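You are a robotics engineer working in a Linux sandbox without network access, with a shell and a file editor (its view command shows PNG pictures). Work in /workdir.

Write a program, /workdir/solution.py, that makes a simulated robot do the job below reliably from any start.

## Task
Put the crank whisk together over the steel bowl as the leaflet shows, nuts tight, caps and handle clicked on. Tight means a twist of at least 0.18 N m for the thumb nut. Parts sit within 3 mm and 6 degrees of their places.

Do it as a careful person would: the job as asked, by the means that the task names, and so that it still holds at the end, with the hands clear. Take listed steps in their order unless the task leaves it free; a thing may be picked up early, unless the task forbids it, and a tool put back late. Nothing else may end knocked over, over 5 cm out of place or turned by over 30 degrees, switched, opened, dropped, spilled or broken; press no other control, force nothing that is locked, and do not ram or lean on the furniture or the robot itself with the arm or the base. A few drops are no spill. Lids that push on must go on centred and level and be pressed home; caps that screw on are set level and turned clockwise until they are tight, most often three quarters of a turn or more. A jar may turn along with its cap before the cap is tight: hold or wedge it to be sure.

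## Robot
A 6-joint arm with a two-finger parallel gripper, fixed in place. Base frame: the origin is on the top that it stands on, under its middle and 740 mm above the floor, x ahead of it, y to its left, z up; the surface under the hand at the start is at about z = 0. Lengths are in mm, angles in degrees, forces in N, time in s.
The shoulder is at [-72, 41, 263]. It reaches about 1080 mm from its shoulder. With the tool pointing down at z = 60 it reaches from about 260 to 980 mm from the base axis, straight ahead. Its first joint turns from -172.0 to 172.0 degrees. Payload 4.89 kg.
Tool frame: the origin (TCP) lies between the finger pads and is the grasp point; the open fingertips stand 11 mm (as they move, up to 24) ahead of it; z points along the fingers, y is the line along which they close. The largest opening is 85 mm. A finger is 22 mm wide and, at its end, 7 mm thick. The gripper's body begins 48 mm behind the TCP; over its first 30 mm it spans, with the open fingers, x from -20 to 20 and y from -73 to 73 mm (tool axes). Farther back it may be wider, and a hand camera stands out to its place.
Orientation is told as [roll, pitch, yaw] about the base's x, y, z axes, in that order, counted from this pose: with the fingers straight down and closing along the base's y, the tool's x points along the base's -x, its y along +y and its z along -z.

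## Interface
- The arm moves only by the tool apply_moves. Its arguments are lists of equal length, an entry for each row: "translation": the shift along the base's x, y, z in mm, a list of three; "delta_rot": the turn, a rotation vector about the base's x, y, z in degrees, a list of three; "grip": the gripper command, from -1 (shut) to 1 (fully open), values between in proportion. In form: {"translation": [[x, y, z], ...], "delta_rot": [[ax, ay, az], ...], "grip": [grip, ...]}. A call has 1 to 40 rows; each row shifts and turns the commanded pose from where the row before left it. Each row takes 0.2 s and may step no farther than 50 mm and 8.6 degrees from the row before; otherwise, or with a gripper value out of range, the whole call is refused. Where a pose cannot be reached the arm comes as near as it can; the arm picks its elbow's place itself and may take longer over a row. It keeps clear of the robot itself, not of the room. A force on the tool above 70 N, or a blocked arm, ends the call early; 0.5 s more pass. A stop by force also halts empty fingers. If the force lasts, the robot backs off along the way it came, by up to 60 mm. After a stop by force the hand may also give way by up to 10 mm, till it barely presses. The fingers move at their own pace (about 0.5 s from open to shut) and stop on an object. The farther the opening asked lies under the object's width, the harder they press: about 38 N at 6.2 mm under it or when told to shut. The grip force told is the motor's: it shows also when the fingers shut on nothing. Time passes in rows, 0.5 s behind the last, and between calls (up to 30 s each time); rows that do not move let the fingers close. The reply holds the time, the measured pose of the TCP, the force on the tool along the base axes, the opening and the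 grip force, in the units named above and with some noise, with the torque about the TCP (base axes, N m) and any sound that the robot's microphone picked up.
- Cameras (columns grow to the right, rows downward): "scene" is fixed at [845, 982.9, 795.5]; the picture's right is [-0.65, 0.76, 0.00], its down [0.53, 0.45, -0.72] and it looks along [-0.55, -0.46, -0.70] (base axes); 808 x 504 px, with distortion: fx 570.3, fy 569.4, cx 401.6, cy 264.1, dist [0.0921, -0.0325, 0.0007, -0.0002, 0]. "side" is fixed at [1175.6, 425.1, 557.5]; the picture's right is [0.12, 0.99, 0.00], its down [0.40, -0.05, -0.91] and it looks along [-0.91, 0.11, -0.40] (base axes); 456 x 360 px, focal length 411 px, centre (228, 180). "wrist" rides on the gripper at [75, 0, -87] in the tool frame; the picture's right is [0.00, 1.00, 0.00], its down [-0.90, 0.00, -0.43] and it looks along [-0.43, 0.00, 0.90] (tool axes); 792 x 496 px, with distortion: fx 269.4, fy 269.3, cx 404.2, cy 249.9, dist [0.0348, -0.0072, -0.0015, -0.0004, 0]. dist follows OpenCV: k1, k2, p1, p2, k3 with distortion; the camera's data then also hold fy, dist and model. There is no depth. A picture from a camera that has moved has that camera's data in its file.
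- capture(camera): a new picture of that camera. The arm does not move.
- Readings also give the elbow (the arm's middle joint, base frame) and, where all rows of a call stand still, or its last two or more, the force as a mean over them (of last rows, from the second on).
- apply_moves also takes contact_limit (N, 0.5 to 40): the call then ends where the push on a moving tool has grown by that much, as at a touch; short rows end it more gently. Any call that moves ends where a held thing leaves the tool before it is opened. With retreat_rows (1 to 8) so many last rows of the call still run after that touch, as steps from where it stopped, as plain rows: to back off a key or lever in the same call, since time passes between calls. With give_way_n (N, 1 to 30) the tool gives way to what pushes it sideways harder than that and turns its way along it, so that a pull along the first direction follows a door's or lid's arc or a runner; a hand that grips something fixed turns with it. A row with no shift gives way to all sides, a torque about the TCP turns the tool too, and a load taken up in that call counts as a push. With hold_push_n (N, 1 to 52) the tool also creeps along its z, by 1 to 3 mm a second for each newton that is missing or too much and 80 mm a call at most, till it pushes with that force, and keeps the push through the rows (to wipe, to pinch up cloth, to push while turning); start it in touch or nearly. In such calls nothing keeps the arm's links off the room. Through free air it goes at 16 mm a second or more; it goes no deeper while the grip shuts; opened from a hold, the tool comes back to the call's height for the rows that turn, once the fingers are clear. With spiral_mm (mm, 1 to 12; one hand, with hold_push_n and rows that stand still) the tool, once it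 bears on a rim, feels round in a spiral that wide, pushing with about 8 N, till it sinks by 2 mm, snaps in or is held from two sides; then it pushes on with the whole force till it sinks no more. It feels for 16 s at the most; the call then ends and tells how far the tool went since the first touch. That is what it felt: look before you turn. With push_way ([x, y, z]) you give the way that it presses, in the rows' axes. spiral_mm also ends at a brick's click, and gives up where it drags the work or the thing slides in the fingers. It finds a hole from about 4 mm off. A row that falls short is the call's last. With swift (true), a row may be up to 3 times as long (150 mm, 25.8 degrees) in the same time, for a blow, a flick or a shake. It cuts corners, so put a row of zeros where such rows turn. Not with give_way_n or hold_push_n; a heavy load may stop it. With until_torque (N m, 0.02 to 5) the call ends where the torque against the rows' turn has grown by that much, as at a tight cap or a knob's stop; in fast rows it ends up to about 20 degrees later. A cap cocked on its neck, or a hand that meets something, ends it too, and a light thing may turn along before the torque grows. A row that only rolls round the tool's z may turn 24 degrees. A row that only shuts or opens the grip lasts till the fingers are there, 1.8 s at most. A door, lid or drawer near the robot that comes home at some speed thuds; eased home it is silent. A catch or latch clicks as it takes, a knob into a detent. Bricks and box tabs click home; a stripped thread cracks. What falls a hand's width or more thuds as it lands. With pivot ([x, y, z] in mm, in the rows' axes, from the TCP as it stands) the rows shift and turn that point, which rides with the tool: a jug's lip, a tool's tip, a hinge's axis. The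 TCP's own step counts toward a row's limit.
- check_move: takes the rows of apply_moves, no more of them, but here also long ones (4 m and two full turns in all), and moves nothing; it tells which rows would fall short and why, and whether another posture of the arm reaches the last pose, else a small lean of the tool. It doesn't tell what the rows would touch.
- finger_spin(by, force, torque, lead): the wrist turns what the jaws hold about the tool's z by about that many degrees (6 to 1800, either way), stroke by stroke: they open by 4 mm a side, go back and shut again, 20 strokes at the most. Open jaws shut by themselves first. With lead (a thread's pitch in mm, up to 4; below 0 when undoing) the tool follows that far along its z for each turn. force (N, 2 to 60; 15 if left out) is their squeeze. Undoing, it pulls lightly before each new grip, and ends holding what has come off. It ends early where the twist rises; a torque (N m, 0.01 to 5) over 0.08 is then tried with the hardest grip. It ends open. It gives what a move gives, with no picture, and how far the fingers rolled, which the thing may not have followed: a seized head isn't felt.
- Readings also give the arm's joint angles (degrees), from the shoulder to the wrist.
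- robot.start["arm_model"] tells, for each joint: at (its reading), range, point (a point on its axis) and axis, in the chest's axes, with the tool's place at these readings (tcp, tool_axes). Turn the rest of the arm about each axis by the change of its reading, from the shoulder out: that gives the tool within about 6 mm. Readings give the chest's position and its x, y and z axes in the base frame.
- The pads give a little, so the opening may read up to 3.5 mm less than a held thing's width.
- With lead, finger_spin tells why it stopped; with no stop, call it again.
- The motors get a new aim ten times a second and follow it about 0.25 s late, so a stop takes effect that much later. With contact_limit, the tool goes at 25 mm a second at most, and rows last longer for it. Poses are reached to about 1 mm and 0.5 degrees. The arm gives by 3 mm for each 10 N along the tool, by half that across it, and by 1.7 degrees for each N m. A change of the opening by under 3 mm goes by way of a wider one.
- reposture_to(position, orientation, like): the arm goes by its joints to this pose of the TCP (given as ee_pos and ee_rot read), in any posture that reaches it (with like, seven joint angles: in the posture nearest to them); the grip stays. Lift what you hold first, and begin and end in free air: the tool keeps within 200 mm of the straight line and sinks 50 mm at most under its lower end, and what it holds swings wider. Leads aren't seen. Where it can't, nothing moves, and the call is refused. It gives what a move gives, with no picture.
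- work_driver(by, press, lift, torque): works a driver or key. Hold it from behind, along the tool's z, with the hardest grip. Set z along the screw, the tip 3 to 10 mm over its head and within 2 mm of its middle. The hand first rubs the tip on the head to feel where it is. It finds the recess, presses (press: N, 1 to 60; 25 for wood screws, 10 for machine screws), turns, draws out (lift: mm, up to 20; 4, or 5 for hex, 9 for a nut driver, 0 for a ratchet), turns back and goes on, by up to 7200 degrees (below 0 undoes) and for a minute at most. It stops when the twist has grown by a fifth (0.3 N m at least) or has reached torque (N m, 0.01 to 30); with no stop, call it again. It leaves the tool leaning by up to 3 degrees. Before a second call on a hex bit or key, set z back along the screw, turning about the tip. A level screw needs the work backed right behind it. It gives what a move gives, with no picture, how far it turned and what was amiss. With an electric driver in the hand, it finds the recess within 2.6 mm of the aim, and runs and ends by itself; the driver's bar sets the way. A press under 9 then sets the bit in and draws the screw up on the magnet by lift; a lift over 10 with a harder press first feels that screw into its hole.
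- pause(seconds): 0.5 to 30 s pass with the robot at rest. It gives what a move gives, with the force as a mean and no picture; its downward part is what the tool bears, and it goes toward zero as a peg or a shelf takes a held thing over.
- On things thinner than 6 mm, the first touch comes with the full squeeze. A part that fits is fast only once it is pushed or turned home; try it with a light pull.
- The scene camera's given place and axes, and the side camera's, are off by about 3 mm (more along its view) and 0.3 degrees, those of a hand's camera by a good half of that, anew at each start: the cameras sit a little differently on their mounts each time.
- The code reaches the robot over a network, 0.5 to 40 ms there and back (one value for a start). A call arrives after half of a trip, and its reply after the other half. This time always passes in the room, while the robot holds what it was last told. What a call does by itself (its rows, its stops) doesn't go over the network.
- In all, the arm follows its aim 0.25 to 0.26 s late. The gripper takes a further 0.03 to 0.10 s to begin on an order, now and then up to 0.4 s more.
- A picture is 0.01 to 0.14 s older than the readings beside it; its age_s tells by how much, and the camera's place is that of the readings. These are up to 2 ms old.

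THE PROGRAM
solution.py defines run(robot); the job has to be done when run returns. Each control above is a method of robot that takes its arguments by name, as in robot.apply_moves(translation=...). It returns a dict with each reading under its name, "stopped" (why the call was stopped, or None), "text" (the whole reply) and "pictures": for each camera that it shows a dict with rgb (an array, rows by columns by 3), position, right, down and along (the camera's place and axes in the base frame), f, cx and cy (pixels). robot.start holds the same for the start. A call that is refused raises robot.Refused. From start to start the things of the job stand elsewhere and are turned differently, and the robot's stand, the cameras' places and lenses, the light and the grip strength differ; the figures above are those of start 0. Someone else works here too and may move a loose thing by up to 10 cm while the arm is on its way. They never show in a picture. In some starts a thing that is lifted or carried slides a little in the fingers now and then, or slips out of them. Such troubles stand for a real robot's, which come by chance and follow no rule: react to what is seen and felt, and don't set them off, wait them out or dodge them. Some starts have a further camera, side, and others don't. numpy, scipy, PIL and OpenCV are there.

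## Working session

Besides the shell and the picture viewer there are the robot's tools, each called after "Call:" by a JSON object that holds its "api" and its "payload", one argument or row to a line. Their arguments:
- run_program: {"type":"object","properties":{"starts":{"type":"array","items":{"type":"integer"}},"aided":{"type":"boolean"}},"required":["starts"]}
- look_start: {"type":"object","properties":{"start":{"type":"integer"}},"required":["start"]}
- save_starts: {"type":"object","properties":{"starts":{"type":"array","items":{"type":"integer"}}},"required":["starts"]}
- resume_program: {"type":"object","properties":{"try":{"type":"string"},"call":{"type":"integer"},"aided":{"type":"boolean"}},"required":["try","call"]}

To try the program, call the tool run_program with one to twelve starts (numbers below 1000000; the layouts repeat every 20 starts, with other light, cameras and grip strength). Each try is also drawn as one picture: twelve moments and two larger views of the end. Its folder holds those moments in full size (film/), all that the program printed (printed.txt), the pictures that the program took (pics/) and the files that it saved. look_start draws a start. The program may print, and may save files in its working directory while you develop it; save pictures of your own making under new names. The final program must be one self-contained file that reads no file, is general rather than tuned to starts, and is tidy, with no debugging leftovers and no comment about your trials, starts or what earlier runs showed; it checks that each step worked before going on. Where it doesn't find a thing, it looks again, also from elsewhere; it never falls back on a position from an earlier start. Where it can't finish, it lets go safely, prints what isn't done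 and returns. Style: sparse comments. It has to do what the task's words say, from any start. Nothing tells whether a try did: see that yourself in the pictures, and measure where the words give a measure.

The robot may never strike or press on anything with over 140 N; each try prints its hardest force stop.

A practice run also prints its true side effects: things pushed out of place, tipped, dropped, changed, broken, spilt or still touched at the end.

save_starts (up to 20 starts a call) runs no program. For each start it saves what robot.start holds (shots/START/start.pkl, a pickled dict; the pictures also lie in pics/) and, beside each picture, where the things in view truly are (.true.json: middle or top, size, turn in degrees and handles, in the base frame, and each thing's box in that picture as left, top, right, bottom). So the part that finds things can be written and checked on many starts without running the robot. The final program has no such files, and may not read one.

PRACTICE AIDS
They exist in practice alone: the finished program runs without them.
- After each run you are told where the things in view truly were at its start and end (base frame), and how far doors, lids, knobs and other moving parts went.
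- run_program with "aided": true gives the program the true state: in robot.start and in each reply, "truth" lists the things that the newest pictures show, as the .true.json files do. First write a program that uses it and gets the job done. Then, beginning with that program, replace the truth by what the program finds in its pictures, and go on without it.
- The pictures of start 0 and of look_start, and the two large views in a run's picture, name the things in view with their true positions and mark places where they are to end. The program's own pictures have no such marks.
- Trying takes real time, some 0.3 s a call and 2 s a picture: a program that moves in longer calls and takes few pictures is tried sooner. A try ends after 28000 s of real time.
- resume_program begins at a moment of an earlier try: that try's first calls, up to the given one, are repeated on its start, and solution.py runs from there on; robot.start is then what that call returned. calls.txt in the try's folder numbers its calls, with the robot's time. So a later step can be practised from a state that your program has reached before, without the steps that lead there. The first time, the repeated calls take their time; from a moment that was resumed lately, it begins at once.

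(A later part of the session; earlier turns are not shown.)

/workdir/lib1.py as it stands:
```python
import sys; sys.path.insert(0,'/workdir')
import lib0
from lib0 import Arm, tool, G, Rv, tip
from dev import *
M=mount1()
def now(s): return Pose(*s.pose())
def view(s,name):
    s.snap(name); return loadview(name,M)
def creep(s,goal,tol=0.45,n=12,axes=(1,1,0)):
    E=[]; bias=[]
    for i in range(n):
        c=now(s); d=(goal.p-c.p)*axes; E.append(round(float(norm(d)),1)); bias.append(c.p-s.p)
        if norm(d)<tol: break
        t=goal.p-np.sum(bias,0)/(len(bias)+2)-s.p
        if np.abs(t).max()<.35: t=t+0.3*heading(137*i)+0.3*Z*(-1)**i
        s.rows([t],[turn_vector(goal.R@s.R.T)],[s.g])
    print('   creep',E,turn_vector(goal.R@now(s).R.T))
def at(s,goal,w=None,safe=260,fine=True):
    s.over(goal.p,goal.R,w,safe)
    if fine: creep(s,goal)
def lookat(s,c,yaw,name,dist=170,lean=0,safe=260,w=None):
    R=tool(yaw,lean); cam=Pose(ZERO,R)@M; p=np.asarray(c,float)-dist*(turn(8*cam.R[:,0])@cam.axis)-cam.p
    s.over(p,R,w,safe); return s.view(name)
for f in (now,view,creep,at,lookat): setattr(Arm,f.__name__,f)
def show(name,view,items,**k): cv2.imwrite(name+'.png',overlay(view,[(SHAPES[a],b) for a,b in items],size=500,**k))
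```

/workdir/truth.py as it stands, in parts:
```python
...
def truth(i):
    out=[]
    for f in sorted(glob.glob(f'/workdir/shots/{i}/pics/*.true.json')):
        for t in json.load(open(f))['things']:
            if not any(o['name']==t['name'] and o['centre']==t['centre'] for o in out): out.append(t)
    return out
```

```bash
cd /workdir && cat src/e_arm.py src/f_room.py src/g_scene.py
```

```text
# ---------------------------------------------------------------- the arm

SHOULDER = np.array([60.0, 0.0, 263.0])
UPPER_ARM, FOREARM, WRIST_ASIDE, WRIST_AHEAD, HAND_LENGTH = 425.0, 392.0, 134.0, 100.0, 242.0
JOINT_RANGE = np.array([[-168, 168], [-90, 110], [12, 161], [-60, 268], [18, 162], [-171, 171]])
MOUNT_PLATE = box((-115, 160), (-215, 135), (0, 100))
BASE_COLUMN = rod(78, 100, 335, SHOULDER[0])
POLE = rod(35, 100, 1200, -85, -170)


def posture(tool):
    """The joint angles for a pose of the tool, elbow up, or None if it is out of range."""
    wrist = tool.p - HAND_LENGTH * tool.axis - SHOULDER
    if np.hypot(*wrist[:2]) < WRIST_ASIDE + 15:
        return None
    swing = bearing(wrist) - np.degrees(np.arcsin(WRIST_ASIDE / np.hypot(*wrist[:2])))
    out, left = heading(swing), heading(swing + 90)
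    ahead = unit(np.cross(tool.axis, left))
    x, z = (wrist - WRIST_AHEAD * ahead) @ np.c_[out, Z]
    bend = np.arccos(np.clip((x * x + z * z - UPPER_ARM ** 2 - FOREARM ** 2) / (2 * UPPER_ARM * FOREARM), -1, 1))
    lift = np.arctan2(x, z) - np.arctan2(FOREARM * np.sin(bend), UPPER_ARM + FOREARM * np.cos(bend))
    q = np.degrees([np.radians(swing), lift, bend, lift + bend - np.arctan2(-ahead[2], ahead @ out), np.arccos(tool.axis @ left),
                    np.arctan2(tool.R[:, 0] @ np.cross(ahead, tool.axis), -tool.R[:, 0] @ ahead)])
    return q if ((q >= JOINT_RANGE[:, 0]) & (q <= JOINT_RANGE[:, 1])).all() else None


def skeleton(q):
    """The tool's pose at these joint angles, and balls (x, y, z, radius) along the upper arm, forearm and wrist."""
    out, left = heading(q[0]), heading(q[0] + 90)
    pitch = q[1] + q[2] - q[3]
    upper, fore, ahead, down = (out * np.sin(a) + Z * np.cos(a) for a in np.radians([q[1], q[1] + q[2], pitch + 90, pitch + 180]))
    elbow = SHOULDER + UPPER_ARM * upper
    end = elbow + FOREARM * fore
    wrist = end + WRIST_ASIDE * left + WRIST_AHEAD * ahead
    axis = left * np.cos(np.radians(q[4])) + down * np.sin(np.radians(q[4]))
    x = turn(q[5] * axis) @ -ahead

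    def balls(a, b, count, radius):
        return np.c_[np.linspace(a, b, count), np.full(count, radius)]

    return (Pose(wrist + HAND_LENGTH * axis, np.c_[x, np.cross(axis, x), axis]),
            balls(SHOULDER + 138 * left, elbow + 138 * left, 9, 58), balls(elbow + 7 * left, end + 7 * left, 10, 50),
            np.vstack([balls(end - 10 * left, end + WRIST_ASIDE * left, 4, 50), balls(wrist - 115 * ahead, wrist, 4, 48),
                       balls(wrist - 20 * axis, wrist + 90 * axis, 4, 46)]))


def joint_path(*postures):
    path = []
    for a, b in zip(postures, postures[1:]):
        count = int(np.abs((b - a) * [2, 2, 1.5, 1, 1, 0.7]).max() / 7) + 1
        path += list(np.linspace(a, b, count + 1)[1:])
    return path


def line(a, b, gap=15.0):
    count = int(max(norm(b.p - a.p) / gap, norm(turn_vector(b.R @ a.R.T)) / 8)) + 1
    return [a.toward(b, (i + 1) / count) for i in range(count)]


class Arm:
    """Turns poses into rows and keeps track of the commanded pose."""

    def __init__(self, robot):
        self.robot, self.reply = robot, robot.start
        self.aim, self.opening, self.heard = self.tool, self.width, ""

    @property
    def tool(self):
        return Pose(self.reply["ee_pos"], Rotation.from_euler("xyz", self.reply["ee_rot"], degrees=True).as_matrix() @ DOWN)

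    @property
    def width(self):
        return float(np.clip(self.reply["grip_width"], 0, 85))

    def rows(self, poses):
        """The rows through these poses, rounded as the robot takes them, and where they end."""
        shifts, turns, at = [], [], self.aim
        for pose in poses:
            shifts.append((pose.p - at.p).round(1))
            turns.append(turn_vector(pose.R @ at.R.T).round(2))
            at = at.nudged(np.r_[shifts[-1], turns[-1]])
        grip = float(np.clip(self.opening / 42.5 - 1, -1, 1))
        return dict(translation=np.array(shifts).tolist(), delta_rot=np.array(turns).tolist(), grip=[grip] * len(poses)), at

    def take(self, reply, aim=None):
        self.reply = reply
        self.heard += reply["text"]
        self.aim = self.tool if aim is None or reply["stopped"] or norm(aim.p - self.tool.p) > 12 else aim
        return reply

    def send(self, poses, **options):
        rows, end = self.rows(poses)
        return self.take(self.robot.apply_moves(**rows, **options), None if "hold_push_n" in options else end)

    def reaches(self, poses):
        picks = np.unique(np.linspace(0, len(poses) - 1, 40).round().astype(int))
        try:
            return not self.robot.check_move(**self.rows([poses[i] for i in picks])[0]).get("would fall short")
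        except self.robot.Refused:
            return True

    def follow(self, poses, step=36.0, **options):
        """Goes through the poses, easing in and out, at step mm a row."""
        poses = [self.aim, *poses]
        marks = np.cumsum([0] + [max(norm(b.p - a.p) / step, norm(turn_vector(b.R @ a.R.T)) / 8, 1e-6)
                                 for a, b in zip(poses, poses[1:])])
        count = int(np.ceil(marks[-1])) + (2 if step > 6 else 0)
        pace = np.minimum(np.minimum(np.arange(count) + 0.5, count - np.arange(count) - 0.5) / 2, 1) if step > 6 else np.ones(count)
        places = np.minimum(np.interp(np.cumsum(pace) / pace.sum() * marks[-1], marks, np.arange(len(poses))), len(poses) - 1.000001)
        rows = [poses[int(place)].toward(poses[int(place) + 1], place % 1) for place in places]
        for first in range(0, count, 40):
            batch = rows[first:first + 40]
            stopped = self.send(batch, **options)["stopped"]
            if stopped or norm(self.tool.p - batch[-1].p) > 12 or angle_between(self.tool.axis, batch[-1].axis) > 3:
                raise Trouble(f"the arm stopped on its way ({stopped or 'it fell short'})")

    def settle(self, goal, within=0.5):
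        """Corrects the pose till the measured one is over the goal."""
        for attempt in range(12):
            error = self.tool.p - goal.p
            if norm(error[:2]) < within and abs(error[2]) < 2 * within + 0.3:
                return
            self.aim = self.aim.shifted(0.35 * (self.tool.p - self.aim.p))
            self.follow([goal.shifted(0.2 * heading(137 * attempt))], step=2)

    def grip(self, opening):
        self.opening = opening
        return self.send([self.aim])

    def press(self, force, rows=5, **options):
        return self.send([self.aim] * rows, hold_push_n=force, push_way=[0, 0, -1], **options)


# ---------------------------------------------------------------- keeping clear

class Clearance:
    """Tells how far the arm, the hand and its load stay from the table, the robot and the given solids."""
    BODY, POST = Obstacles([BASE_COLUMN, POLE]), Obstacles([POLE])

    def __init__(self, solids, width, load=None):
        self.obstacles = Obstacles([MOUNT_PLATE, *solids])
        self.fingers, self.hand = hand_skin(round(width))
        self.load = load

    def of_hand(self, tool):
        fingers, hand = tool.out(self.fingers), tool.out(self.hand)
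        if fingers[:, 2].min() < 0.7:
            return -1.0
        gap = min(self.obstacles.gap(fingers) - 1, self.obstacles.gap(hand) - 4, hand[:, 2].min() - 4)
        if self.load is not None:
            load = tool.out(self.load)
            gap = min(gap, self.obstacles.gap(load) - 2, load[:, 2].min() - 2)
        return gap

    def of_arm(self, q):
        tool, upper, fore, wrist = skeleton(q)
        balls = np.vstack([upper[2:], fore, wrist])
        hand = np.vstack([tool.out(self.hand[::5]), *([] if self.load is None else [tool.out(self.load[::5])])])
        outer = np.vstack([np.c_[hand, np.zeros(len(hand))], wrist])
        inner = np.vstack([upper, fore[:5]])
        own = (norm(outer[:, None, :3] - inner[:, :3]) - outer[:, None, 3] - inner[:, 3]).min()
        return min(self.obstacles.gap(balls[:, :3], balls[:, 3] + 8), (balls[:, 2] - balls[:, 3]).min() - 8, own,
                   self.BODY.gap(outer[:, :3], outer[:, 3]), self.POST.gap(balls[3:, :3], balls[3:, 3]))

    def strain(self, poses):
        """How tight a short way is; infinite where it is blocked or out of reach."""
        total, last = 0.0, None
        for tool in poses:
            q = posture(tool)
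            if q is None or (last is not None and np.abs(q - last).max() > 45):
                return np.inf
            gap, last = min(self.of_hand(tool), self.of_arm(q)), q
            if gap < 0:
                return np.inf
            total += 12 / (gap + 1.5) + 4 / (np.abs(q[:, None] - JOINT_RANGE).min() + 3)
        return total / len(poses)

    def route(self, start, goal):
        """Poses from start to goal: by the joints, over raised places where that keeps clearer."""
        first, last = posture(start), posture(goal)
        if first is None or last is None:
            return None
        best, best_cost = None, np.inf
        for height in (None, 200, 270, 340, 420):
            stops = [first, last] if height is None else [first, *self.raised(start, height), *self.raised(goal, height)[::-1], last]
            path = joint_path(*stops)
            cost, poses = float(len(path)), []
            for q in path:
                if cost >= best_cost:
                    break
                poses.append(skeleton(q)[0])
                gap = min(self.of_hand(poses[-1]), self.of_arm(q))
                lowest = poses[-1].out(self.fingers if self.load is None else self.load)[:, 2].min()
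                cost += np.inf if gap < 0 else 1.5 * max(0.0, 28 - gap) + 0.05 * max(0.0, 165 - lowest)
            if cost < best_cost:
                best, best_cost = poses, cost
        return best

    @staticmethod
    def raised(tool, height):
        """Postures that take the tool up to height and into easy reach."""
        offset = flat(tool.p - SHOULDER)
        easy = flat(SHOULDER) + unit(offset) * np.clip(norm(offset), 420, 780) + max(height, tool.p[2]) * Z
        stops = [posture(tool.shifted(min(max(height - tool.p[2], 0), 70) * Z)), posture(Pose(easy, tool.R))]
        return [q for q in stops if q is not None]


# ---------------------------------------------------------------- knowing the table

LARGE = ("stand", "rack", "bowl", "bridge", "leaflet")
STOCK = [*LARGE, "funnel", "ring", "crank", "blue cap", "handle", *2 * ["gear", "whisk", "spacer", "nut", "cap"]]


class Scene:
    """Where the things are, and the looking that keeps this true."""

    def __init__(self, robot, arm):
        self.robot, self.arm = robot, arm
        self.lens = View(robot.start["pictures"]["wrist"], arm.tool, 85.0)
        self.mount = self.lens.mount = arm.tool.inverse() @ self.lens.fixed
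        self.things, self.walls, self.tint, self.table, self.half = [], [], None, None, None
        self.held = None

    def all(self, kind):
        return [thing for thing in self.things if thing.kind == kind]

    def solids(self, *without):
        return self.walls + [solid for thing in self.things if thing not in (self.held, *without) for solid in thing.solids]

    def cover(self, *without):
        return [MOUNT_PLATE, *[solid for thing in self.things if thing not in without for solid in thing.cover]]

    def picture(self):
        view = View(self.robot.capture(camera="wrist")["pictures"]["wrist"], self.arm.tool, self.arm.width, self.mount)
        keep(view)  #D
        return view if self.tint is None else label_colours(view, self.tint)

    def travel(self, goal):
        """Takes the empty hand to a pose; tells whether there was a way."""
        path = Clearance(self.solids(), self.arm.opening).route(self.arm.aim, goal)
        if path is None or not self.arm.reaches(path):
            return False
        self.arm.follow(path)
        return True

    def vantage(self, point, yaw, lean, distance):
        tool = tool_pose(ZERO, yaw, lean)
        camera = tool @ self.mount
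        return tool.shifted(point - camera.p - distance * (turn(10 * camera.R[:, 0]) @ camera.axis))

    def inspect(self, points, centres, distance, most):
        """Pictures that between them show the points from near by and from different sides."""
        options = [self.vantage(centre, yaw, lean, distance) for centre in centres for yaw in range(0, 360, 45) for lean in (0, 25)]
        options = [tool for tool in options if posture(tool) is not None]
        cover, sights, worth = self.cover(), [], []
        for tool in options:
            self.lens.tool = tool
            offset = points - self.lens.camera.p
            sights.append(unit(offset))
            worth.append(self.lens.shows(points, cover, 25) * np.minimum(distance / norm(offset), 1) ** 2)
        sights, worth, views = np.array(sights), np.array(worth), []
        clearance = Clearance(self.solids(), 85)
        self.arm.opening = 85
        while len(views) < most and worth.any():
            now = posture(self.arm.aim)
            trips = [0 if now is None else np.abs(posture(tool) - now).max() for tool in options]
            best = np.argmax(worth.sum(1) / (1 + np.array(trips) / 600))
            if clearance.strain([options[best]]) < 1.2 and self.travel(options[best]):
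                views.append(self.picture())
                worth *= 1 - worth[best] * (0.4 + 0.6 * np.exp(((sights * sights[best]).sum(-1) - 1) / 0.1))
            worth[best] = 0
        return views

    def overview(self):
        """High pictures round the place that the scene camera looks at."""
        camera = View(self.robot.start["pictures"]["scene"]).camera
        middle = camera.p - camera.axis * camera.p[2] / camera.axis[2]
        offset = flat(middle - SHOULDER)
        over = flat(SHOULDER) + unit(offset) * np.clip(norm(offset), 480, 620) + 420 * Z
        self.arm.opening = 85
        self.arm.follow([self.arm.aim.shifted(max(420 - self.arm.aim.p[2], 0) * Z)])
        views = [self.picture() for yaw in (-135, -45, 45, 135) if self.travel(tool_pose(over, bearing(offset) + yaw, 5))]
        if not views:
            raise Trouble("no way to a place to look from")
        self.tint = table_tint(views, middle)
        views = [label_colours(view, self.tint) for view in views]
        for name in {"scene", "side"} & set(self.robot.start["pictures"]):
            view = View(self.robot.capture(camera=name)["pictures"][name])
            views.append(label_colours(view, table_tint([view], middle)))
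        self.table, self.half = Search(views, Pose(middle), (950, 950)).table()
        return views

    def raise_walls(self):
        """The room's walls stand at the table's edges behind the leaflet and behind the bowl."""
        self.walls = []
        for thing in self.all("leaflet") + self.all("bowl"):
            place = self.table.into(thing.pose.p)[:2]
            axis = np.argmin(self.half - np.abs(place)) if not self.walls else 1 - axis
            spans = [(-1500, 1500), (-1500, 1500), (-100, 1500)]
            spans[axis] = sorted(np.sign(place[axis]) * (self.half[axis] + np.array([-30, 300])))
            self.walls.append(box(*spans).moved(self.table))

    def survey(self):
        views = self.overview()
        self.identify(Search(views, self.table, self.half), LARGE)
        if self.missing(LARGE):
            views += self.inspect_all(views, [])
            self.identify(Search(views, self.table, self.half, self.things), LARGE)
        if self.missing(("stand", "bowl", "bridge")):
            raise Trouble(f"not found: {', '.join(self.missing(LARGE))}")
        self.raise_walls()
        views += self.inspect_all(views, self.things)
        stand, bridge = self.all("stand")[0], self.all("bridge")[0]
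        close = self.inspect(bridge.pose.out(frame_of(60, 29, 12)), [bridge.pose.out(12 * Z)], 205, 4)
        if self.refine(bridge, close, 10) < 0.2:
            close += self.refresh(bridge.pose.p)
        calibrate(self.mount, [view for view in views[::2] + close if view.tool], self.all("bridge") + [stand])
        log("mount", self.mount.p)  #D
        self.identify(Search(views + close, self.table, self.half, self.things))

    def inspect_all(self, views, known):
        """Closer pictures of every place that the given views do not show to be bare."""
        points = Search(views, self.table, self.half, known).doubtful()
        points = points[Obstacles([MOUNT_PLATE, *self.solids()]).distances(points).min(0) > 8]
        unknown = box((-1500, 1500), (-1500, 1500), (0, 150))
        self.walls.append(unknown)
        try:
            return self.inspect(points, np.unique(np.round(points / [130, 130, 10]), axis=0) * [130, 130, 10], 350, 8)
        finally:
            self.walls.remove(unknown)

    def missing(self, kinds=STOCK):
        return [kind for kind in dict.fromkeys(kinds) if len(self.all(kind)) < STOCK.count(kind)]

    def refine(self, thing, views, search=0.0, doubt=10.0):
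        """Fits a thing that rests on the table to the nearest views; returns the share of its outline that is matched."""
        middle = thing.pose.out(LOOKS[thing.kind].inner)
        cover = self.cover(thing)
        views = [view for view in views if view.shows(middle, cover).mean() > 0.3]
        views = sorted(views, key=lambda view: norm(view.camera.p - thing.pose.p) / view.focal[0] * (1 if view.tool else 3))[:5]
        if not views or not len(thing.shape.edges):
            return 0.0
        ways = SLIDE_TURN if len(LOOKS[thing.kind].rests) > 1 and thing.pose.tilt < 5 or thing.pose.tilt > 60 else SLIDE
        if thing.kind == "whisk":
            ways = np.r_[SHIFT, swings(*thing.pose.R.T[:2])] if len(views) > 2 else ways if thing.pose.tilt > 60 else SLIDE
        pose, matched = fit(thing.shape, thing.pose, views, ways, cover, search, doubt=doubt)
        if matched > 0.25:
            thing.pose = pose
        return matched

    def identify(self, search, kinds=STOCK):
        """Adds the missing things that the search shows, the plainest first."""
        for bar in (1.1, 0.75):
            for kind in self.missing(kinds):
                for thing in search.candidates(kind):
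                    apart = Obstacles(self.cover()).gap(thing.pose.out(LOOKS[kind].inner.mean(0))[None]) > 1
                    if apart and self.missing([kind]):
                        matched = 0.5 if kind == "leaflet" else self.refine(thing, search.views, 6)
                        log("  candidate", kind, thing.pose.p, thing.score, matched, truly(thing))  #D
                        if thing.score + matched > bar or kind in LARGE and thing.score > 0.3:
                            self.things.append(thing)
                            search.explain(thing)

    def forget_moved(self, views, middle, span):
        """Drops the loose things near a place that the views no longer show there."""
        near = [thing for thing in self.things if thing.host is None and thing.kind not in ("leaflet", "stand")
                and thing is not self.held and norm(flat(thing.pose.p - middle)) < span]
        shares = [likeness(thing, views, self.cover(thing)) for thing in near]
        gone = [thing for thing, share in zip(near, shares) if share is not None and share < 0.55]
        log("  gone", [(thing.kind, share) for thing, share in zip(near, shares) if share is not None and share < 0.7])  #D
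        self.things = [thing for thing in self.things if thing not in gone]
        return gone

    def refresh(self, middle, span=170.0):
        """Looks anew at the things round a place."""
        middle = flat(middle) + 10 * Z
        views = self.inspect(middle + sheet_of((-span, span), (-span, span), 0, 40), middle + 70 * circle(4), 330, 3)
        if views:
            self.forget_moved(views, middle, span)
            for thing in self.things:
                if thing.host is None and norm(flat(thing.pose.p - middle)) < span:
                    self.refine(thing, views, 6)
            self.identify(Search(views, Pose(flat(middle)), (span + 50, span + 50), self.things))
        return views

    def loose(self, kind):
        """The parts of this kind that are not built in yet; looks all over the table if none is known."""
        for attempt in range(3):
            found = [thing for thing in self.all(kind) if thing.host is None]
            if found:
                return found
            views = self.overview()
            self.forget_moved(views, self.table.p, np.inf)
            views += self.inspect_all(views, self.things)
            self.identify(Search(views, self.table, self.half, self.things))
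        raise Trouble(f"the {kind} is not to be found")
```

```bash
cd /workdir && cat src/h_plans.py src/z_debug.py dev.py survey1.py t9.py t11.py t12.py pr.sh
```

```text
# ---------------------------------------------------------------- choosing grasps

HOVER = 65.0
Grip = collections.namedtuple("Grip", "tool width opening cost")
Plan = collections.namedtuple("Plan", "thing grip spin back lift cost")


def pinch(width, floor, lean, yaw=0.0, centre=ZERO, cost=0.0):
    """Grips with the pads' lowest corner at the height floor of the part: a wide one, and one for tight places."""
    tool, sine = tool_pose(ZERO, yaw, lean), np.sin(np.radians(lean))
    tips = centre + (floor + 11 * abs(sine)) * Z + 12 * sine * heading(yaw)
    tool = tool.shifted(tips - tip_ahead(width) * tool.axis)
    cost += abs(lean) / 12 + (lean > 0) * lean / 60
    return [Grip(tool, width, width + 18, cost), Grip(tool, width, width + 10, cost + 2)]


def rim_grip(lean, side):
    return Grip(Pose([98.5, 0, 103], turn(12 * Y) @ tool_pose(ZERO, 90 * side, lean).R), 2, 38, abs(lean) / 8)


LEANS = (0, 15, -15, 30, -30, 45, -45)
GRIPS = {
    "ring": [grip for lean in LEANS for yaw in (90, -90) for grip in pinch(12, 6, lean, yaw, 50 * X)],
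    "bowl": [rim_grip(lean, side) for lean in LEANS[:5] for side in (-1, 1)],
    "spacer": [grip for lean in LEANS for grip in pinch(22, 19, lean)],
    "bridge": [Grip(tool_pose(27 * Z, yaw), 41.5, 62, 0) for yaw in (90, -90)],
    "nut": [grip for lean in LEANS for grip in pinch(28, 4.5, lean)],
    "whisk": [grip for lean in (*LEANS, 60, -60, 75, -75, 90, 110, 130)
              for grip in pinch(9, 5.5 + max(lean - 90, 0) * 0.45, lean, cost=-abs(lean) / 20)],
    "gear": [grip for lean in LEANS for grip in pinch(27, 2.5, lean)],
    "cap": [grip for lean in LEANS for grip in pinch(16, 2.5, lean)],
    "funnel": [grip for lean in LEANS for grip in pinch(58, 48, lean)],
    "crank": [grip for lean in LEANS for yaw in (0, 180) for grip in pinch(21.5, 16, lean, yaw)]
    + [grip for lean in LEANS for yaw in (45, 135, 225, 315) for grip in pinch(55, 2.5, lean, yaw, cost=4)],
    "handle": [grip for lean in LEANS for grip in pinch(22.5, 14, lean)],
    "blue cap": [grip for lean in LEANS for grip in pinch(21, 2.5, lean)],
}
HOLLOW = ("ring", "bowl", "bridge")


def symmetries(kind):
    return [Pose()] if kind in ("bridge", "crank") else spins(15)


@functools.lru_cache(maxsize=None)
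def skin_of(kind):
    return np.vstack([solid.skin(5 if solid.half.max() < 35 else 14) for solid in SHAPES[kind].solids])


@functools.lru_cache(maxsize=None)
def grips_of(kind):
    """The grips in which the hand keeps off the part itself, the best first."""
    own = Obstacles(SHAPES[kind].solids)

    def clear(grip):
        fingers, hand = (grip.tool.out(points) for points in hand_skin(round(grip.opening)))
        return kind in HOLLOW or min(own.gap(fingers), own.gap(hand)) > 0.5

    return sorted(filter(clear, GRIPS[kind]), key=lambda grip: grip.cost)


def ways_out(tool):
    return [HOVER * Z] if tool.axis[2] < -0.99 else [-HOVER * tool.axis, HOVER * Z]


def easiest_way_in(clearance, tool):
    """The strain of the best straight way for the open hand to a pose, and where that way begins."""
    return min(((clearance.strain([tool.shifted(share * back) for share in (0, 0.1, 0.3, 0.6, 1)]), back) for back in ways_out(tool)),
               key=lambda way: way[0])


def lifts(thing, others):
    """Ways to take a thing out from among its neighbours without catching them, each a list of shifts."""
    points = thing.pose.out(skin_of(thing.kind))
    around = Obstacles([solid for other in others for solid in other.solids if Obstacles([solid]).gap(points) > -9])
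    rise = (125 if thing.kind == "whisk" and thing.pose.p[2] > 105 else 70) * Z
    least = min(around.gap(points), 1.5) - 1.2
    aside = [[reach * heading(angle) + up * Z, reach * heading(angle) + rise]
             for reach, up in ((12, 10), (22, 3), (45, 3), (80, 3)) for angle in range(0, 360, 30)]
    found = []
    for shifts in [[rise], *aside]:
        steps = np.vstack([np.linspace(a, b, int(norm(b - a) / 4) + 2)[1:] for a, b in zip([ZERO, *shifts], shifts)])
        if all(around.gap(points + step) > least for step in steps):
            found.append(shifts)
            if len(found) == 3 or len(shifts) == 1:
                break
    return found


def placings(scene, kind, hold, opening, seats, entry, turning=0.0):
    """The poses of the part at which it can be set down and let go, each with its strain, the easiest first."""
    clearance, found = Clearance(scene.solids(), opening), []
    for pose in (seat @ spin for seat in seats for spin in symmetries(kind)):
        tool = pose @ hold.inverse()
        if tool.axis[2] < 0.05 and posture(tool) is not None:
            strain = clearance.strain([tool.shifted(rise * Z) for rise in (0, 8, entry / 2 + 10, entry + 40)])
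            if strain < np.inf and turning:
                strain = max(strain, clearance.strain([pose @ upright(ZERO, angle) @ hold.inverse() for angle in np.linspace(-turning, turning, 7)]))
            if strain < np.inf:
                found.append((strain + 0.3 * easiest_way_in(clearance, tool)[0] + abs(posture(tool)[5]) / 300, pose))
    return sorted([item for item in found if item[0] < np.inf], key=lambda item: item[0])


def choose(scene, thing, seats, entry, turning=0.0, most_lean=180.0, barred=(), without=()):
    """The best way to take a thing so that it can be set on one of the seats, or None."""
    others = [other for other in scene.things if other not in (thing, *without)]
    solids, ways_up, best = scene.solids(thing, *without), lifts(thing, others), None
    for grip in grips_of(thing.kind):
        if not ways_up or best and grip.cost + 1 >= best.cost:
            break
        if angle_between(grip.tool.axis, -Z) > most_lean:
            continue
        opened, shut, takes = Clearance(solids, grip.opening), Clearance(solids, grip.width), []
        for spin in symmetries(thing.kind):
            tool = thing.pose @ spin @ grip.tool
            if tool.axis[2] > -0.15 or posture(tool) is None or any(alike(tool, other) for other in barred):
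                continue
            strain, back = easiest_way_in(opened, tool)
            lift = next((shifts for shifts in ways_up if strain < np.inf
                         and shut.strain([tool.shifted(share * shift) for shift in shifts for share in (0.3, 0.6, 1)]) < np.inf), None)
            if lift is not None:
                blind = hidden_by(scene.cover(thing), thing.pose.out(LOOKS[thing.kind].inner), (tool.shifted(back) @ scene.mount).p).mean()
                slant = 3 * abs(tool.R[2, 1]) * (thing.kind != "bowl")
                takes.append((strain + 3 * blind + slant + abs(posture(tool)[5]) / 300, spin, back, lift))
        if takes:
            strain, spin, back, lift = min(takes, key=lambda take: take[0])
            scene.held = thing
            places = placings(scene, thing.kind, grip.tool.inverse(), grip.width + 10, seats, entry, turning)
            scene.held = None
            if places and (not best or grip.cost + strain + 0.5 * places[0][0] < best.cost):
                best = Plan(thing, grip, spin, back, lift, grip.cost + strain + 0.5 * places[0][0])
    return best


def alike(a, b):
    return norm(a.p - b.p) < 25 and norm(turn_vector(a.R @ b.R.T)) < 20


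def free_spots(scene, thing):
    """Poses on bare table, in easy reach, for setting a thing down."""
    points = scene.table.out(sheet_of(*[(90 - half, half - 90) for half in scene.half], 15, 35))
    room = Obstacles([MOUNT_PLATE, *scene.solids(thing)]).distances(points).min(0)
    radius = norm(flat(points - SHOULDER))
    worth = np.minimum(room, 130) - 0.5 * np.maximum(np.abs(radius - 580) - 130, 0) - 0.03 * norm(points - thing.pose.p)
    spots = []
    for _ in range(3):
        best = flat(points[worth.argmax()])
        worth[norm(flat(points) - best) < 90] = -np.inf
        inward = bearing(SHOULDER - best)
        if thing.kind == "whisk":
            axes = [turn(85 * heading(inward + 90 + yaw)) @ Z for yaw in (0, 60, -60)]
            spots += [along(best + 30 * flat(axis) + whisk_height(85) * Z, axis) for axis in axes]
        else:
            spots += [upright(best, inward + yaw) for yaw in (range(0, 360, 45) if thing.kind in ("crank", "bridge") else [0])]
    return spots


import pickle, time  #D
DEBUG = {"n": 0, "truth": [], "robot": None}  #D


def log(*items):  #D
    def text(x):  #D
        if isinstance(x, (float, np.floating)): return f"{x:.2f}"  #D
        if isinstance(x, np.ndarray): return "[" + " ".join(f"{v:.1f}" for v in x.ravel()) + "]"  #D
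        if isinstance(x, (list, tuple)): return "(" + " ".join(map(text, x)) + ")"  #D
        return str(x)  #D
    print(*map(text, items), flush=True)  #D


def keep(view):  #D
    DEBUG["n"] += 1  #D
    pickle.dump(dict(tool=(view.tool.p, view.tool.R), width=view.width, mount=(view.mount.p, view.mount.R), focal=view.focal, centre=view.centre, dist=view.dist, jpg=cv2.imencode(".png", view.rgb)[1]), open(f"p{DEBUG['n']:03d}.pkl", "wb"))  #D


def truly(thing):  #D
    return ""  #D
import glob,pickle,sys,os
for _f in sorted(glob.glob('/workdir/src/*.py')): exec(compile(open(_f).read(),_f,'exec'))
np.set_printoptions(precision=2,suppress=True,linewidth=170)
def nominal():
    s,c=np.sin(np.radians(25.46)),np.cos(np.radians(25.46))
    return Pose([75,0,-87],np.c_[[0,1,0],[-c,0,-s],[-s,0,c]])
def loadview(n,mount):
    p=pickle.load(open(n if n.endswith('.pkl') else n+'.pkl','rb'))
    return View(p,Pose(p['ee_pos'],Rotation.from_euler('xyz',p['ee_rot'],degrees=True).as_matrix()@DOWN),p.get('grip') or 85,mount)
def overlay(view,items,scale=3,pad=25,solids=(),creases=False,size=None):
    tr=[Trace(view,sh,pose,solids,3,creases) for sh,pose in items]
    px=np.vstack([t.pixel for t in tr])
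    if not len(px): px=view.project(items[0][1].p)[None]
    H,W=view.rgb.shape[:2]
    lo=np.clip(px.min(0)-pad,0,[W-9,H-9]).astype(int); hi=np.clip(px.max(0)+pad,lo+8,[W,H]).astype(int)
    if size: scale=min(size/(hi-lo).max(),8)
    im=cv2.resize(view.rgb[lo[1]:hi[1],lo[0]:hi[0],::-1].copy(),None,fx=scale,fy=scale,interpolation=cv2.INTER_CUBIC)
    for q in px: cv2.circle(im,tuple(np.rint(((q-lo+.5)*scale-.5)*8).astype(int).tolist()),8,(255,0,255),-1,cv2.LINE_AA,3)
    return im
def sheet(ims,cols,name='/workdir/v/a.png'):
    H=max(i.shape[0] for i in ims);W=max(i.shape[1] for i in ims)
    out=np.zeros((H*-(-len(ims)//cols),W*cols,3),np.uint8)
    for k,i in enumerate(ims): out[k//cols*H:k//cols*H+i.shape[0],k%cols*W:k%cols*W+i.shape[1]]=i
    cv2.imwrite(name,out)
def mount1():
    return Pose([74.05,0.19,-87.74],turn([0.03,-0.03,-0.15])@nominal().R)
def pview(view,o,u,v,w,h,s,st=10):
    o,u,v=map(lambda a:np.asarray(a,float),(o,u,v))
    A,B=np.meshgrid((np.arange(int(w*s))+.5)/s-w/2,h/2-(np.arange(int(h*s))+.5)/s)
    uv=view.project(o+A[...,None]*u+B[...,None]*v).astype(np.float32)
    im=cv2.remap(view.rgb,uv[...,0],uv[...,1],cv2.INTER_CUBIC)[...,::-1].copy()
    import geo
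    return geo.grid(im,w,h,s,st)
def tri(views,uvs):
    A=np.zeros((3,3)); b=np.zeros(3)
    for v,uv in zip(views,uvs):
        d=v.rays(np.array([uv],float))[0]; M=np.eye(3)-np.outer(d,d); A+=M; b+=M@v.camera.p
    return np.linalg.solve(A,b)
from truth import truth as _truth
KIND={'whisk stand':'stand','bowl ring':'ring','footed steel bowl':'bowl','gear bridge':'bridge','spacer':'spacer','wire whisk':'whisk','small gear':'gear','crank gear':'crank','sugar funnel':'funnel','thumb nut':'nut','spindle cap':'cap','axle cap':'blue cap','crank knob':'handle'}
def truth_poses(T):
    out=[]
    for t in T:
        k=KIND.get(t['name'],t['name']); c=np.array(t['centre'],float); P=upright([c[0],c[1],t['foot_top_z'][0]],t['yaw'])
        if k=='bridge': P=P.shifted(-27.5*P.R[:,1])
        if k=='crank': P=P.shifted(-14.5*P.R[:,0])
        if k=='whisk': P=upright(c)
        out.append((k,P))
    return out
def loadsv(d):
    D=pickle.load(open(d+'/sv.pkl','rb'))
    for k in 'VBK':
        out=[]
        for x in D[k]: v=View.__new__(View); v.__dict__.update(x); out.append(v)
        D[k]=out
    return D
import sys; sys.path.insert(0,'/workdir')
import dev
from dev import *
import time
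def run(robot):
    L=[]; dev.log=lambda *a:L.append(a); dev.keep=lambda v:None
    arm=Arm(robot); sc=Scene(robot,arm); seen=[]; ident=sc.identify
    def spy(search,*a): seen[:]=search.views; ident(search,*a)
    sc.identify=spy
    try: sc.survey()
    finally:
        pickle.dump(dict(V=[v.__dict__ for v in seen],B=[],K=[],table=sc.table,half=sc.half,things=[(t.kind,t.pose) for t in sc.things],mount=sc.mount,log=L),open('sv.pkl','wb'))
    print(sc.missing(),round(time.process_time()))
from dev import *
from truth import truth
import time,types
def fake(d):
    D=loadsv(d); sc=Scene.__new__(Scene); sc.mount=D['mount']; sc.mount.p=np.array([73.98,.55,-87.57]); sc.things=[Thing(k,p) for k,p in D['things']]; sc.walls=[]; sc.held=None
    sc.table,sc.half=D['table'],D['half']; sc.raise_walls(); return sc,D
if __name__=='__main__':
    sc,D=fake('runs/020_start0'); t0=time.process_time()
    sc.identify(Search(D['V']+D['B']+D['K'],sc.table,sc.half,sc.things)); print(time.process_time()-t0)
    stand=sc.all('stand')[0]
    def step(kind,host,p,entry,yaws=(0,),**k):
        t0=time.process_time(); seats=[host.pose@upright(p,y) for y in yaws]
        loose=[t for t in sc.all(kind) if t.host is None]
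        plans=[choose(sc,t,seats,entry,**k) for t in loose]
        for t,pl in zip(loose,plans):
            if pl is None: pl2=choose(sc,t,free_spots(sc,t),0); log(kind,'NO DIRECT; staging',pl2 and (pl2.cost,angle_between(pl2.grip.tool.axis,-Z)))
            else: log(kind,t.pose.p,'lean',angle_between(pl.grip.tool.axis,-Z),pl.grip.opening,pl.cost,pl.back,pl.lift)
        t=loose[0]; t.host=host; t.seat=upright(p); log('  cpu',time.process_time()-t0); return t
    step('ring',stand,[0,0,18],5); step('bowl',stand,[0,0,18],12)
    for s in(-1,1): step('spacer',stand,[s*POST,0,93],65)
    b=step('bridge',stand,[0,0,133],25,(0,180))
    for s in(-1,1): step('nut',stand,[s*POST,0,145],13,turning=90,most_lean=1)
    W=[step('whisk',b,[s*42,0,12],99) for s in(-1,1)]
    for w in W: step('gear',w,[0,0,4],28,turning=35)
    for w in W: step('cap',w,[0,0,22],10)
    step('funnel',b,[0,64,-16],28); c=step('crank',b,[0,0,16],57); step('handle',c,[50,0,45],18); step('blue cap',b,[0,0,61],12)
from dev import *
from truth import truth
from t5 import err
import dev
def scene(d):
    D=loadsv(d); sc=Scene.__new__(Scene); sc.mount=D['mount']; sc.things=[Thing(k,p) for k,p in D['things']]; sc.walls=[]; sc.held=None
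    sc.table,sc.half=D['table'],D['half']; sc.raise_walls(); return sc,D
if __name__=='__main__':
  for d in sorted(glob.glob('runs/021_*'),key=lambda s:int(s.split('start')[1])):
    i=int(d.split('start')[1]); sc,D=scene(d); T=truth_poses(truth(i))
    print(i,sc.mount.p,' '.join(f'{t.kind[:3]}{err(t,T):.1f}' for t in sc.things if err(t,T)>=0))
    if sc.missing():
        print('   true',[P.p for k,P in T if k=='whisk'])
        for l in D['log']:
            if l[0].endswith('candidate') and l[1]=='whisk': log('  ',l[2]-0,*l[3:5])
from t11 import *
dev.log=lambda *a:None
out={}
for d in sorted(glob.glob('runs/021_*')):
    i=int(d.split('start')[1]); sc,D=scene(d); sc.things=[t for t in sc.things if t.kind!='whisk']; out[i]=[]
    for t in truth(i):
        if t['name']!='wire whisk': continue
        c=np.array(t['centre']); best=[]; cov=sc.cover()
        vs=sorted([v for v in D['V'] if v.tool and v.shows((c+20*circle(6)),cov).mean()>.4],key=lambda v:norm(v.camera.p-c))[:6]
        for yaw in range(0,360,10):
            ax=turn(t['tilt']*heading(yaw))@Z; P=along(c+33.5*ax,ax)
            best.append((likeness(Thing('whisk',P),vs,cov) or 0,yaw,P))
        res=[fit(SHAPES['whisk'],P,vs,np.r_[SHIFT,swings(*P.R.T[:2])],cov,3) for _,_,P in sorted(best,key=lambda b:-b[0])[:3]]
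        P,m=max(res,key=lambda r:r[1]); out[i].append(P); log(i,len(vs),P.p,P.axis*100,P.tilt,t['tilt'],m,norm(P.out([0,0,-33.5])-c))
pickle.dump(out,open('/workdir/whisks.pkl','wb'))
#!/bin/bash
d=$(ls -d /workdir/runs/* | tail -1); sed -e 's/stopped in row \([0-9]*\): the force on the tool changed.*/TOUCH\1/' $d/printed.txt | head -n ${1:-200} | cut -c1-${2:-420}
```

View /workdir/start0/pics/000_scene.png

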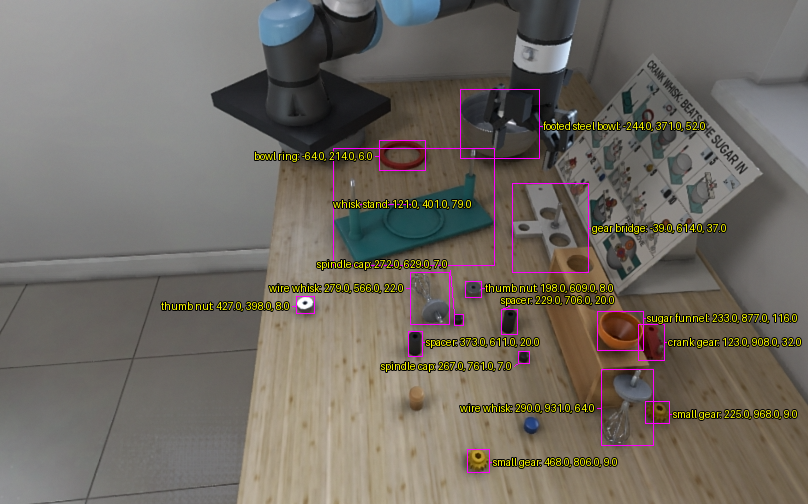

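```bash
cd /workdir && cat t5.py truth.py show.py steps1.py | head -150; ls runs; python3 -c "
from truth import truth
for t in truth(0): print(t)
" | cut -c1-330
```

```text
from dev import *
from truth import truth
import time
COUNT={'stand':1,'rack':1,'bowl':1,'bridge':1,'leaflet':1,'funnel':1,'ring':1,'crank':1,'gear':2,'blue cap':1,'handle':1,'whisk':2,'spacer':2,'nut':2,'cap':2}
def views(i):
    st=pickle.load(open(f'shots/{i}/start.pkl','rb')); cam=View(st['pictures']['scene']).camera; c=cam.p-cam.axis*cam.p[2]/cam.axis[2]
    V=[loadview(f'runs/018_start{i}/a{k}',nominal()) for k in range(4)]; t=table_tint(V,c); V=[label_colours(v,t) for v in V]
    for n in ('scene','side'):
        if n in st['pictures']: v=View(st['pictures'][n]); V.append(label_colours(v,table_tint([v],c)))
    return V,c
def err(th,T):
    ps=[P for k,P in T if k==th.kind]
    if not ps: return -1
    p=th.pose.out([0,0,-33.5]) if th.kind=='whisk' else th.pose.p
    return min(norm(P.p-p) for P in ps)
if __name__=='__main__':
  for i in map(int,sys.argv[1:]):
    t0=time.process_time(); V,c=views(i); T=truth_poses(truth(i)); F,h=Search(V,Pose(c),(950,950)).table(); S=Search(V,F,h); out=[]
    for k,n in COUNT.items():
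        for j in range(n):
            C=S.candidates(k,0.15,2)
            if not C: out.append(f'{k}:-'); break
            S.explain(C[0]); e=err(C[0],T)
            out.append(f'{k}:{C[0].score:.2f}'+(f'/{e:.0f}' if e>=0 else '')+(f'({C[1].score:.2f})' if len(C)>1 and j==n-1 else '')+('!!!' if e>15 else ''))
    print(i,f'{time.process_time()-t0:.0f}s',' '.join(out))
    L=S.known[4].pose; L,m=fit(SHAPES['leaflet'],L,V[:4],SLIDE_TURN,search=10); print('   table',2*h,wrap(F.yaw-L.yaw,90).round(1),round(m,2),L.into(F.p),L.into(SHOULDER))
    pickle.dump([(t.kind,t.pose.p,t.pose.R) for t in S.known],open(f'/tmp/k{i}.pkl','wb'))
import json,glob
def truth(i):
    out=[]
    for f in sorted(glob.glob(f'/workdir/shots/{i}/pics/*.true.json')):
        for t in json.load(open(f))['things']:
            if not any(o['name']==t['name'] and o['centre']==t['centre'] for o in out): out.append(t)
    return out
import sys,pickle,cv2,numpy as np
# usage: show.py dir cols scale name[:x0,y0,x1,y1] ...
d,cols,sc=sys.argv[1],int(sys.argv[2]),float(sys.argv[3]); ims=[]
for a in sys.argv[4:]:
    n,*c=a.split(':')
    im=cv2.imread(f'{d}/{n}') if n.endswith(('.png','.jpg')) else pickle.load(open(f'{d}/{n}.pkl','rb'))['rgb'][...,::-1]
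    if c: x0,y0,x1,y1=map(int,c[0].split(',')); im=im[y0:y1,x0:x1]
    im=cv2.resize(np.ascontiguousarray(im),None,fx=sc,fy=sc,interpolation=cv2.INTER_CUBIC if sc>=1 else cv2.INTER_AREA)
    cv2.putText(im,n,(3,14),0,0.5,(255,0,255),1); ims.append(im)
H=max(i.shape[0] for i in ims);W=max(i.shape[1] for i in ims)
out=np.zeros((H*-(-len(ims)//cols),W*cols,3),np.uint8)
for k,i in enumerate(ims): out[k//cols*H:k//cols*H+i.shape[0],k%cols*W:k%cols*W+i.shape[1]]=i
cv2.imwrite('/workdir/v/a.png',out)
from lib1 import *
S=upright([381.17,289.12,0],3.89)
def inhand(a,kind,H,name,ways=SHIFT,**k):
    v=a.view(name); q,m=fit(SHAPES[kind],v.tool@H,[v],ways,creases=True,search=2,**k); H2=v.tool.inverse()@q
    print('   in hand',kind,H.p,H2.p,turn_vector(H2.R@H.R.T),round(m,2)); show(name,v,[(kind,q)],creases=True); return H2
def pick(a,kind,P,z,yaw,w,name,ways=SHIFT):
    a.at(Pose(P.p+z*Z,tool(yaw)),w); a.grip(0); a.say(kind); H=a.now().inverse()@P
    a.by([0,0,60],step=10); return inhand(a,kind,H,name,ways)
def put(a,H,p,yaw,**k):
    goal=Pose(p,tool(yaw)@H.R)@H.inverse(); a.at(goal,**k)
def base(a):
    u,v=S.R[:,0],S.R[:,1]
    c=np.array([128.8,257.8,0.]); d=heading(110)
    a.at(Pose(c+d*50+30*Z,tool(20)),35); a.grip(0); a.say('ring')
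    a.at(Pose(S.p+v*50+57*Z,tool(4))); a.push(6,8); a.say('ring down')
    a.grip(25); a.by([0,0,100]); a.tr('ring')
    c=np.array([-3.5,488,0.]); d=heading(-60); L=Rv([-12,0,0])
    a.at(Pose(c+d*98.5+103*Z,tool(30)@L),40); a.grip(0); a.by([0,0,20],step=4,hold=3)
    a.at(Pose(S.p-v*98.5+140*Z,tool(4)@L),safe=290); a.push(5,12,push_way=[0,0,-1]); a.say('bowl down')
    a.grip(30); a.by([0,-10,100]); a.tr('steel')
    for k,(c,sg) in enumerate((([650.2,276.8,0.],1),([657.3,331.1,0.],-1))):
        H=pick(a,'spacer',upright(c),44,90,40,f'sp{k}')
        put(a,H,S.out([128*sg,0,161]),94); a.push(8,spiral_mm=4); a.say('spiral'); print((a.now()@H).p)
        a.grip(30); a.by([0,0,100]); a.tr('spacer')
    H=pick(a,'bridge',upright([406.3,414.63,0],0.29),27,-89.71,62,'bh',SLIDE_TURN)
    a.at(S.shifted(161*Z)@H.inverse()); a.push(8,spiral_mm=3); a.say('spiral'); print((a.now()@H).p); a.tr('bridge')
    a.grip(62); a.by([0,0,100],step=15); a.tr('bridge'); a.snap('br5')
def nut(a,c,sg,k,yaw=90):
    H=pick(a,'nut',upright(c),28,yaw,50,f'nh{k}')
    put(a,H,S.out([128*sg,0,161]),94)
    a.push(6,spiral_mm=3); a.say('spiral'); print((a.now()@H).p)
    for i in range(4):
        a.last=a.r.finger_spin(by=1800,force=15,torque=0.28,lead=1.25); a.sync(); a.say('spin')
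        if 'rose' in a.last['text']: break
    a.g=G(a.last['grip_width']); a.by([0,0,80]); a.tr('nut')
def whisk(a,p,ax,sg,k):
    ax=unit(np.array(ax)); W=along(p,ax); vs=[a.lookat(W.p,y,f'wl{k}{y}',200,w=85) for y in (0,90)]
    W,m=fit(SHAPES['whisk'],W,vs,np.r_[SHIFT,np.c_[np.zeros((2,3)),W.R[:,:2].T]],search=18,creases=True); ax=W.axis; print('whisk',W.p,ax,m); show(f'wl{k}',vs[0],[('whisk',W)])
    R=tool(bearing(ax),-45+(90-W.tilt)); up=unit(Z-ax*ax[2])
    T=Pose(W.p+30*ax+8.5*up,R)
    a.at(T,36); a.snap(f'w{k}pre'); a.grip(0); a.say('whisk'); H=a.now().inverse()@W
    a.by([0,0,60],step=8); ways=np.r_[SHIFT,np.c_[np.zeros((2,3)),W.R[:,:2].T]]
    H=inhand(a,'whisk',H,f'w{k}a',ways); a.go([700,220,330])
    def goal(z):
        R=tool(94,45); c=np.cross((R@H.R)[:,2],Z); R=turn(np.degrees(c))@R
        return Pose(B.out([42*sg,0,z]),R@H.R)@H.inverse()
    g=goal(200); a.jgo(g.p,g.R); a.by([0,0,-1])
    ways=np.r_[SHIFT,np.eye(6)[3:5]]; H=inhand(a,'whisk',H,f'w{k}b',ways)
    g=goal(120); a.go(g.p,g.R,step=10); a.creep(g); a.snap(f'w{k}c'); a.touch(90,5,4); a.say('in'); print((a.now()@H).p); a.snap(f'w{k}d')
    a.push(6,spiral_mm=3,push_way=[0,0,-1]); a.say('spiral'); print((a.now()@H).p); a.tr('wire')
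    a.grip(24); a.by(-60*a.R[:,2]+20*Z,step=10); a.tr('wire'); a.snap(f'w{k}e')
B=upright([381.3,289.4,133],3.7)
002_start1
003_start1
004_start1
005_start1
006_start1
007_start1
008_start1
009_start1
010_start1
011_start1
012_start1
013_start1
014_start1
015_start1
016_start1
017_start1
018_start0
018_start1
018_start2
018_start3
018_start4
018_start5
018_start6
018_start7
018_start8
018_start9
019_start0
019_start7
020_start0
021_start1
021_start10
021_start11
021_start12
021_start13
021_start2
021_start3
021_start4
021_start6
021_start7
{'name': 'whisk stand', 'centre': [121.0, 401.0, 79.0], 'size': [310.0, 140.0, 158.0], 'yaw': 154.0, 'tilt': 0, 'foot_top_z': [0.0, 158.0], 'box': [333, 148, 494, 265]}
{'name': 'bowl ring', 'centre': [-64.0, 214.0, 6.0], 'size': [112.0, 112.0, 11.0], 'yaw': 73.0, 'tilt': 0, 'foot_top_z': [0.0, 11.0], 'box': [379, 140, 425, 170]}
{'name': 'footed steel bowl', 'centre': [-244.0, 371.0, 52.0], 'size': [199.0, 199.0, 103.0], 'yaw': 45.0, 'tilt': 0, 'foot_top_z': [0.0, 103.0], 'box': [460, 89, 539, 158]}
{'name': 'gear bridge', 'centre': [-39.0, 614.0, 37.0], 'size': [294.0, 113.0, 73.0], 'yaw': -137.0, 'tilt': 0, 'foot_top_z': [0.0, 73.0], 'box': [512, 183, 588, 272]}
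{'name': 'spacer', 'centre': [373.0, 611.0, 20.0], 'size': [22.0, 22.0, 40.0], 'yaw': -81.0, 'tilt': 0, 'foot_top_z': [0.0, 40.0], 'box': [408, 331, 422, 356]}
{'name': 'wire whisk', 'centre': [290.0, 931.0, 64.0], 'size': [50.0, 50.0, 131.0], 'yaw': 105.0, 'tilt': 17, 'foot_top_z': [-7.0, 134.0], 'box': [601, 369, 653, 445]}
{'name': 'small gear', 'centre': [468.0, 806.0, 9.0], 'size': [27.0, 27.0, 18.0], 'yaw': -117.0, 'tilt': 0, 'foot_top_z': [0.0, 18.0], 'box': [467, 449, 489, 472]}
{'name': 'spacer', 'centre': [229.0, 706.0, 20.0], 'size': [22.0, 22.0, 40.0], 'yaw': -165.0, 'tilt': 0, 'foot_top_z': [0.0, 40.0], 'box': [501, 309, 517, 334]}
{'name': 'wire whisk', 'centre': [279.0, 566.0, 22.0], 'size': [50.0, 50.0, 131.0], 'yaw': -30.0, 'tilt': 85, 'foot_top_z': [-17.0, 60.0], 'box': [410, 272, 449, 324]}
{'name': 'small gear', 'centre': [225.0, 968.0, 9.0], 'size': [27.0, 27.0, 18.0], 'yaw': 141.0, 'tilt': 0, 'foot_top_z': [0.0, 18.0], 'box': [645, 401, 669, 423]}
{'name': 'crank gear', 'centre': [123.0, 908.0, 32.0], 'size': [84.0, 55.0, 63.0], 'yaw': 35.0, 'tilt': 0, 'foot_top_z': [0.0, 63.0], 'box': [638, 324, 664, 360]}
{'name': 'sugar funnel', 'centre': [233.0, 877.0, 116.0], 'size': [58.0, 58.0, 63.0], 'yaw': 45.0, 'tilt': 0, 'foot_top_z': [84.0, 147.0], 'box': [597, 311, 643, 350]}
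{'name': 'thumb nut', 'centre': [427.0, 398.0, 8.0], 'size': [30.0, 30.0, 16.0], 'yaw': 140.0, 'tilt': 0, 'foot_top_z': [0.0, 16.0], 'box': [296, 296, 314, 313]}
{'name': 'spindle cap', 'centre': [267.0, 761.0, 7.0], 'size': [16.0, 16.0, 14.0], 'yaw': -104.0, 'tilt': 0, 'foot_top_z': [0.0, 14.0], 'box': [518, 351, 529, 363]}
{'name': 'thumb nut', 'centre': [198.0, 609.0, 8.0], 'size': [30.0, 30.0, 16.0], 'yaw': 144.0, 'tilt': 0, 'foot_top_z': [0.0, 16.0], 'box': [465, 281, 481, 297]}
{'name': 'spindle cap', 'centre': [272.0, 629.0, 7.0], 'size': [16.0, 16.0, 14.0], 'yaw': 9.0, 'tilt': 0, 'foot_top_z': [0.0, 14.0], 'box': [454, 314, 463, 325]}
```

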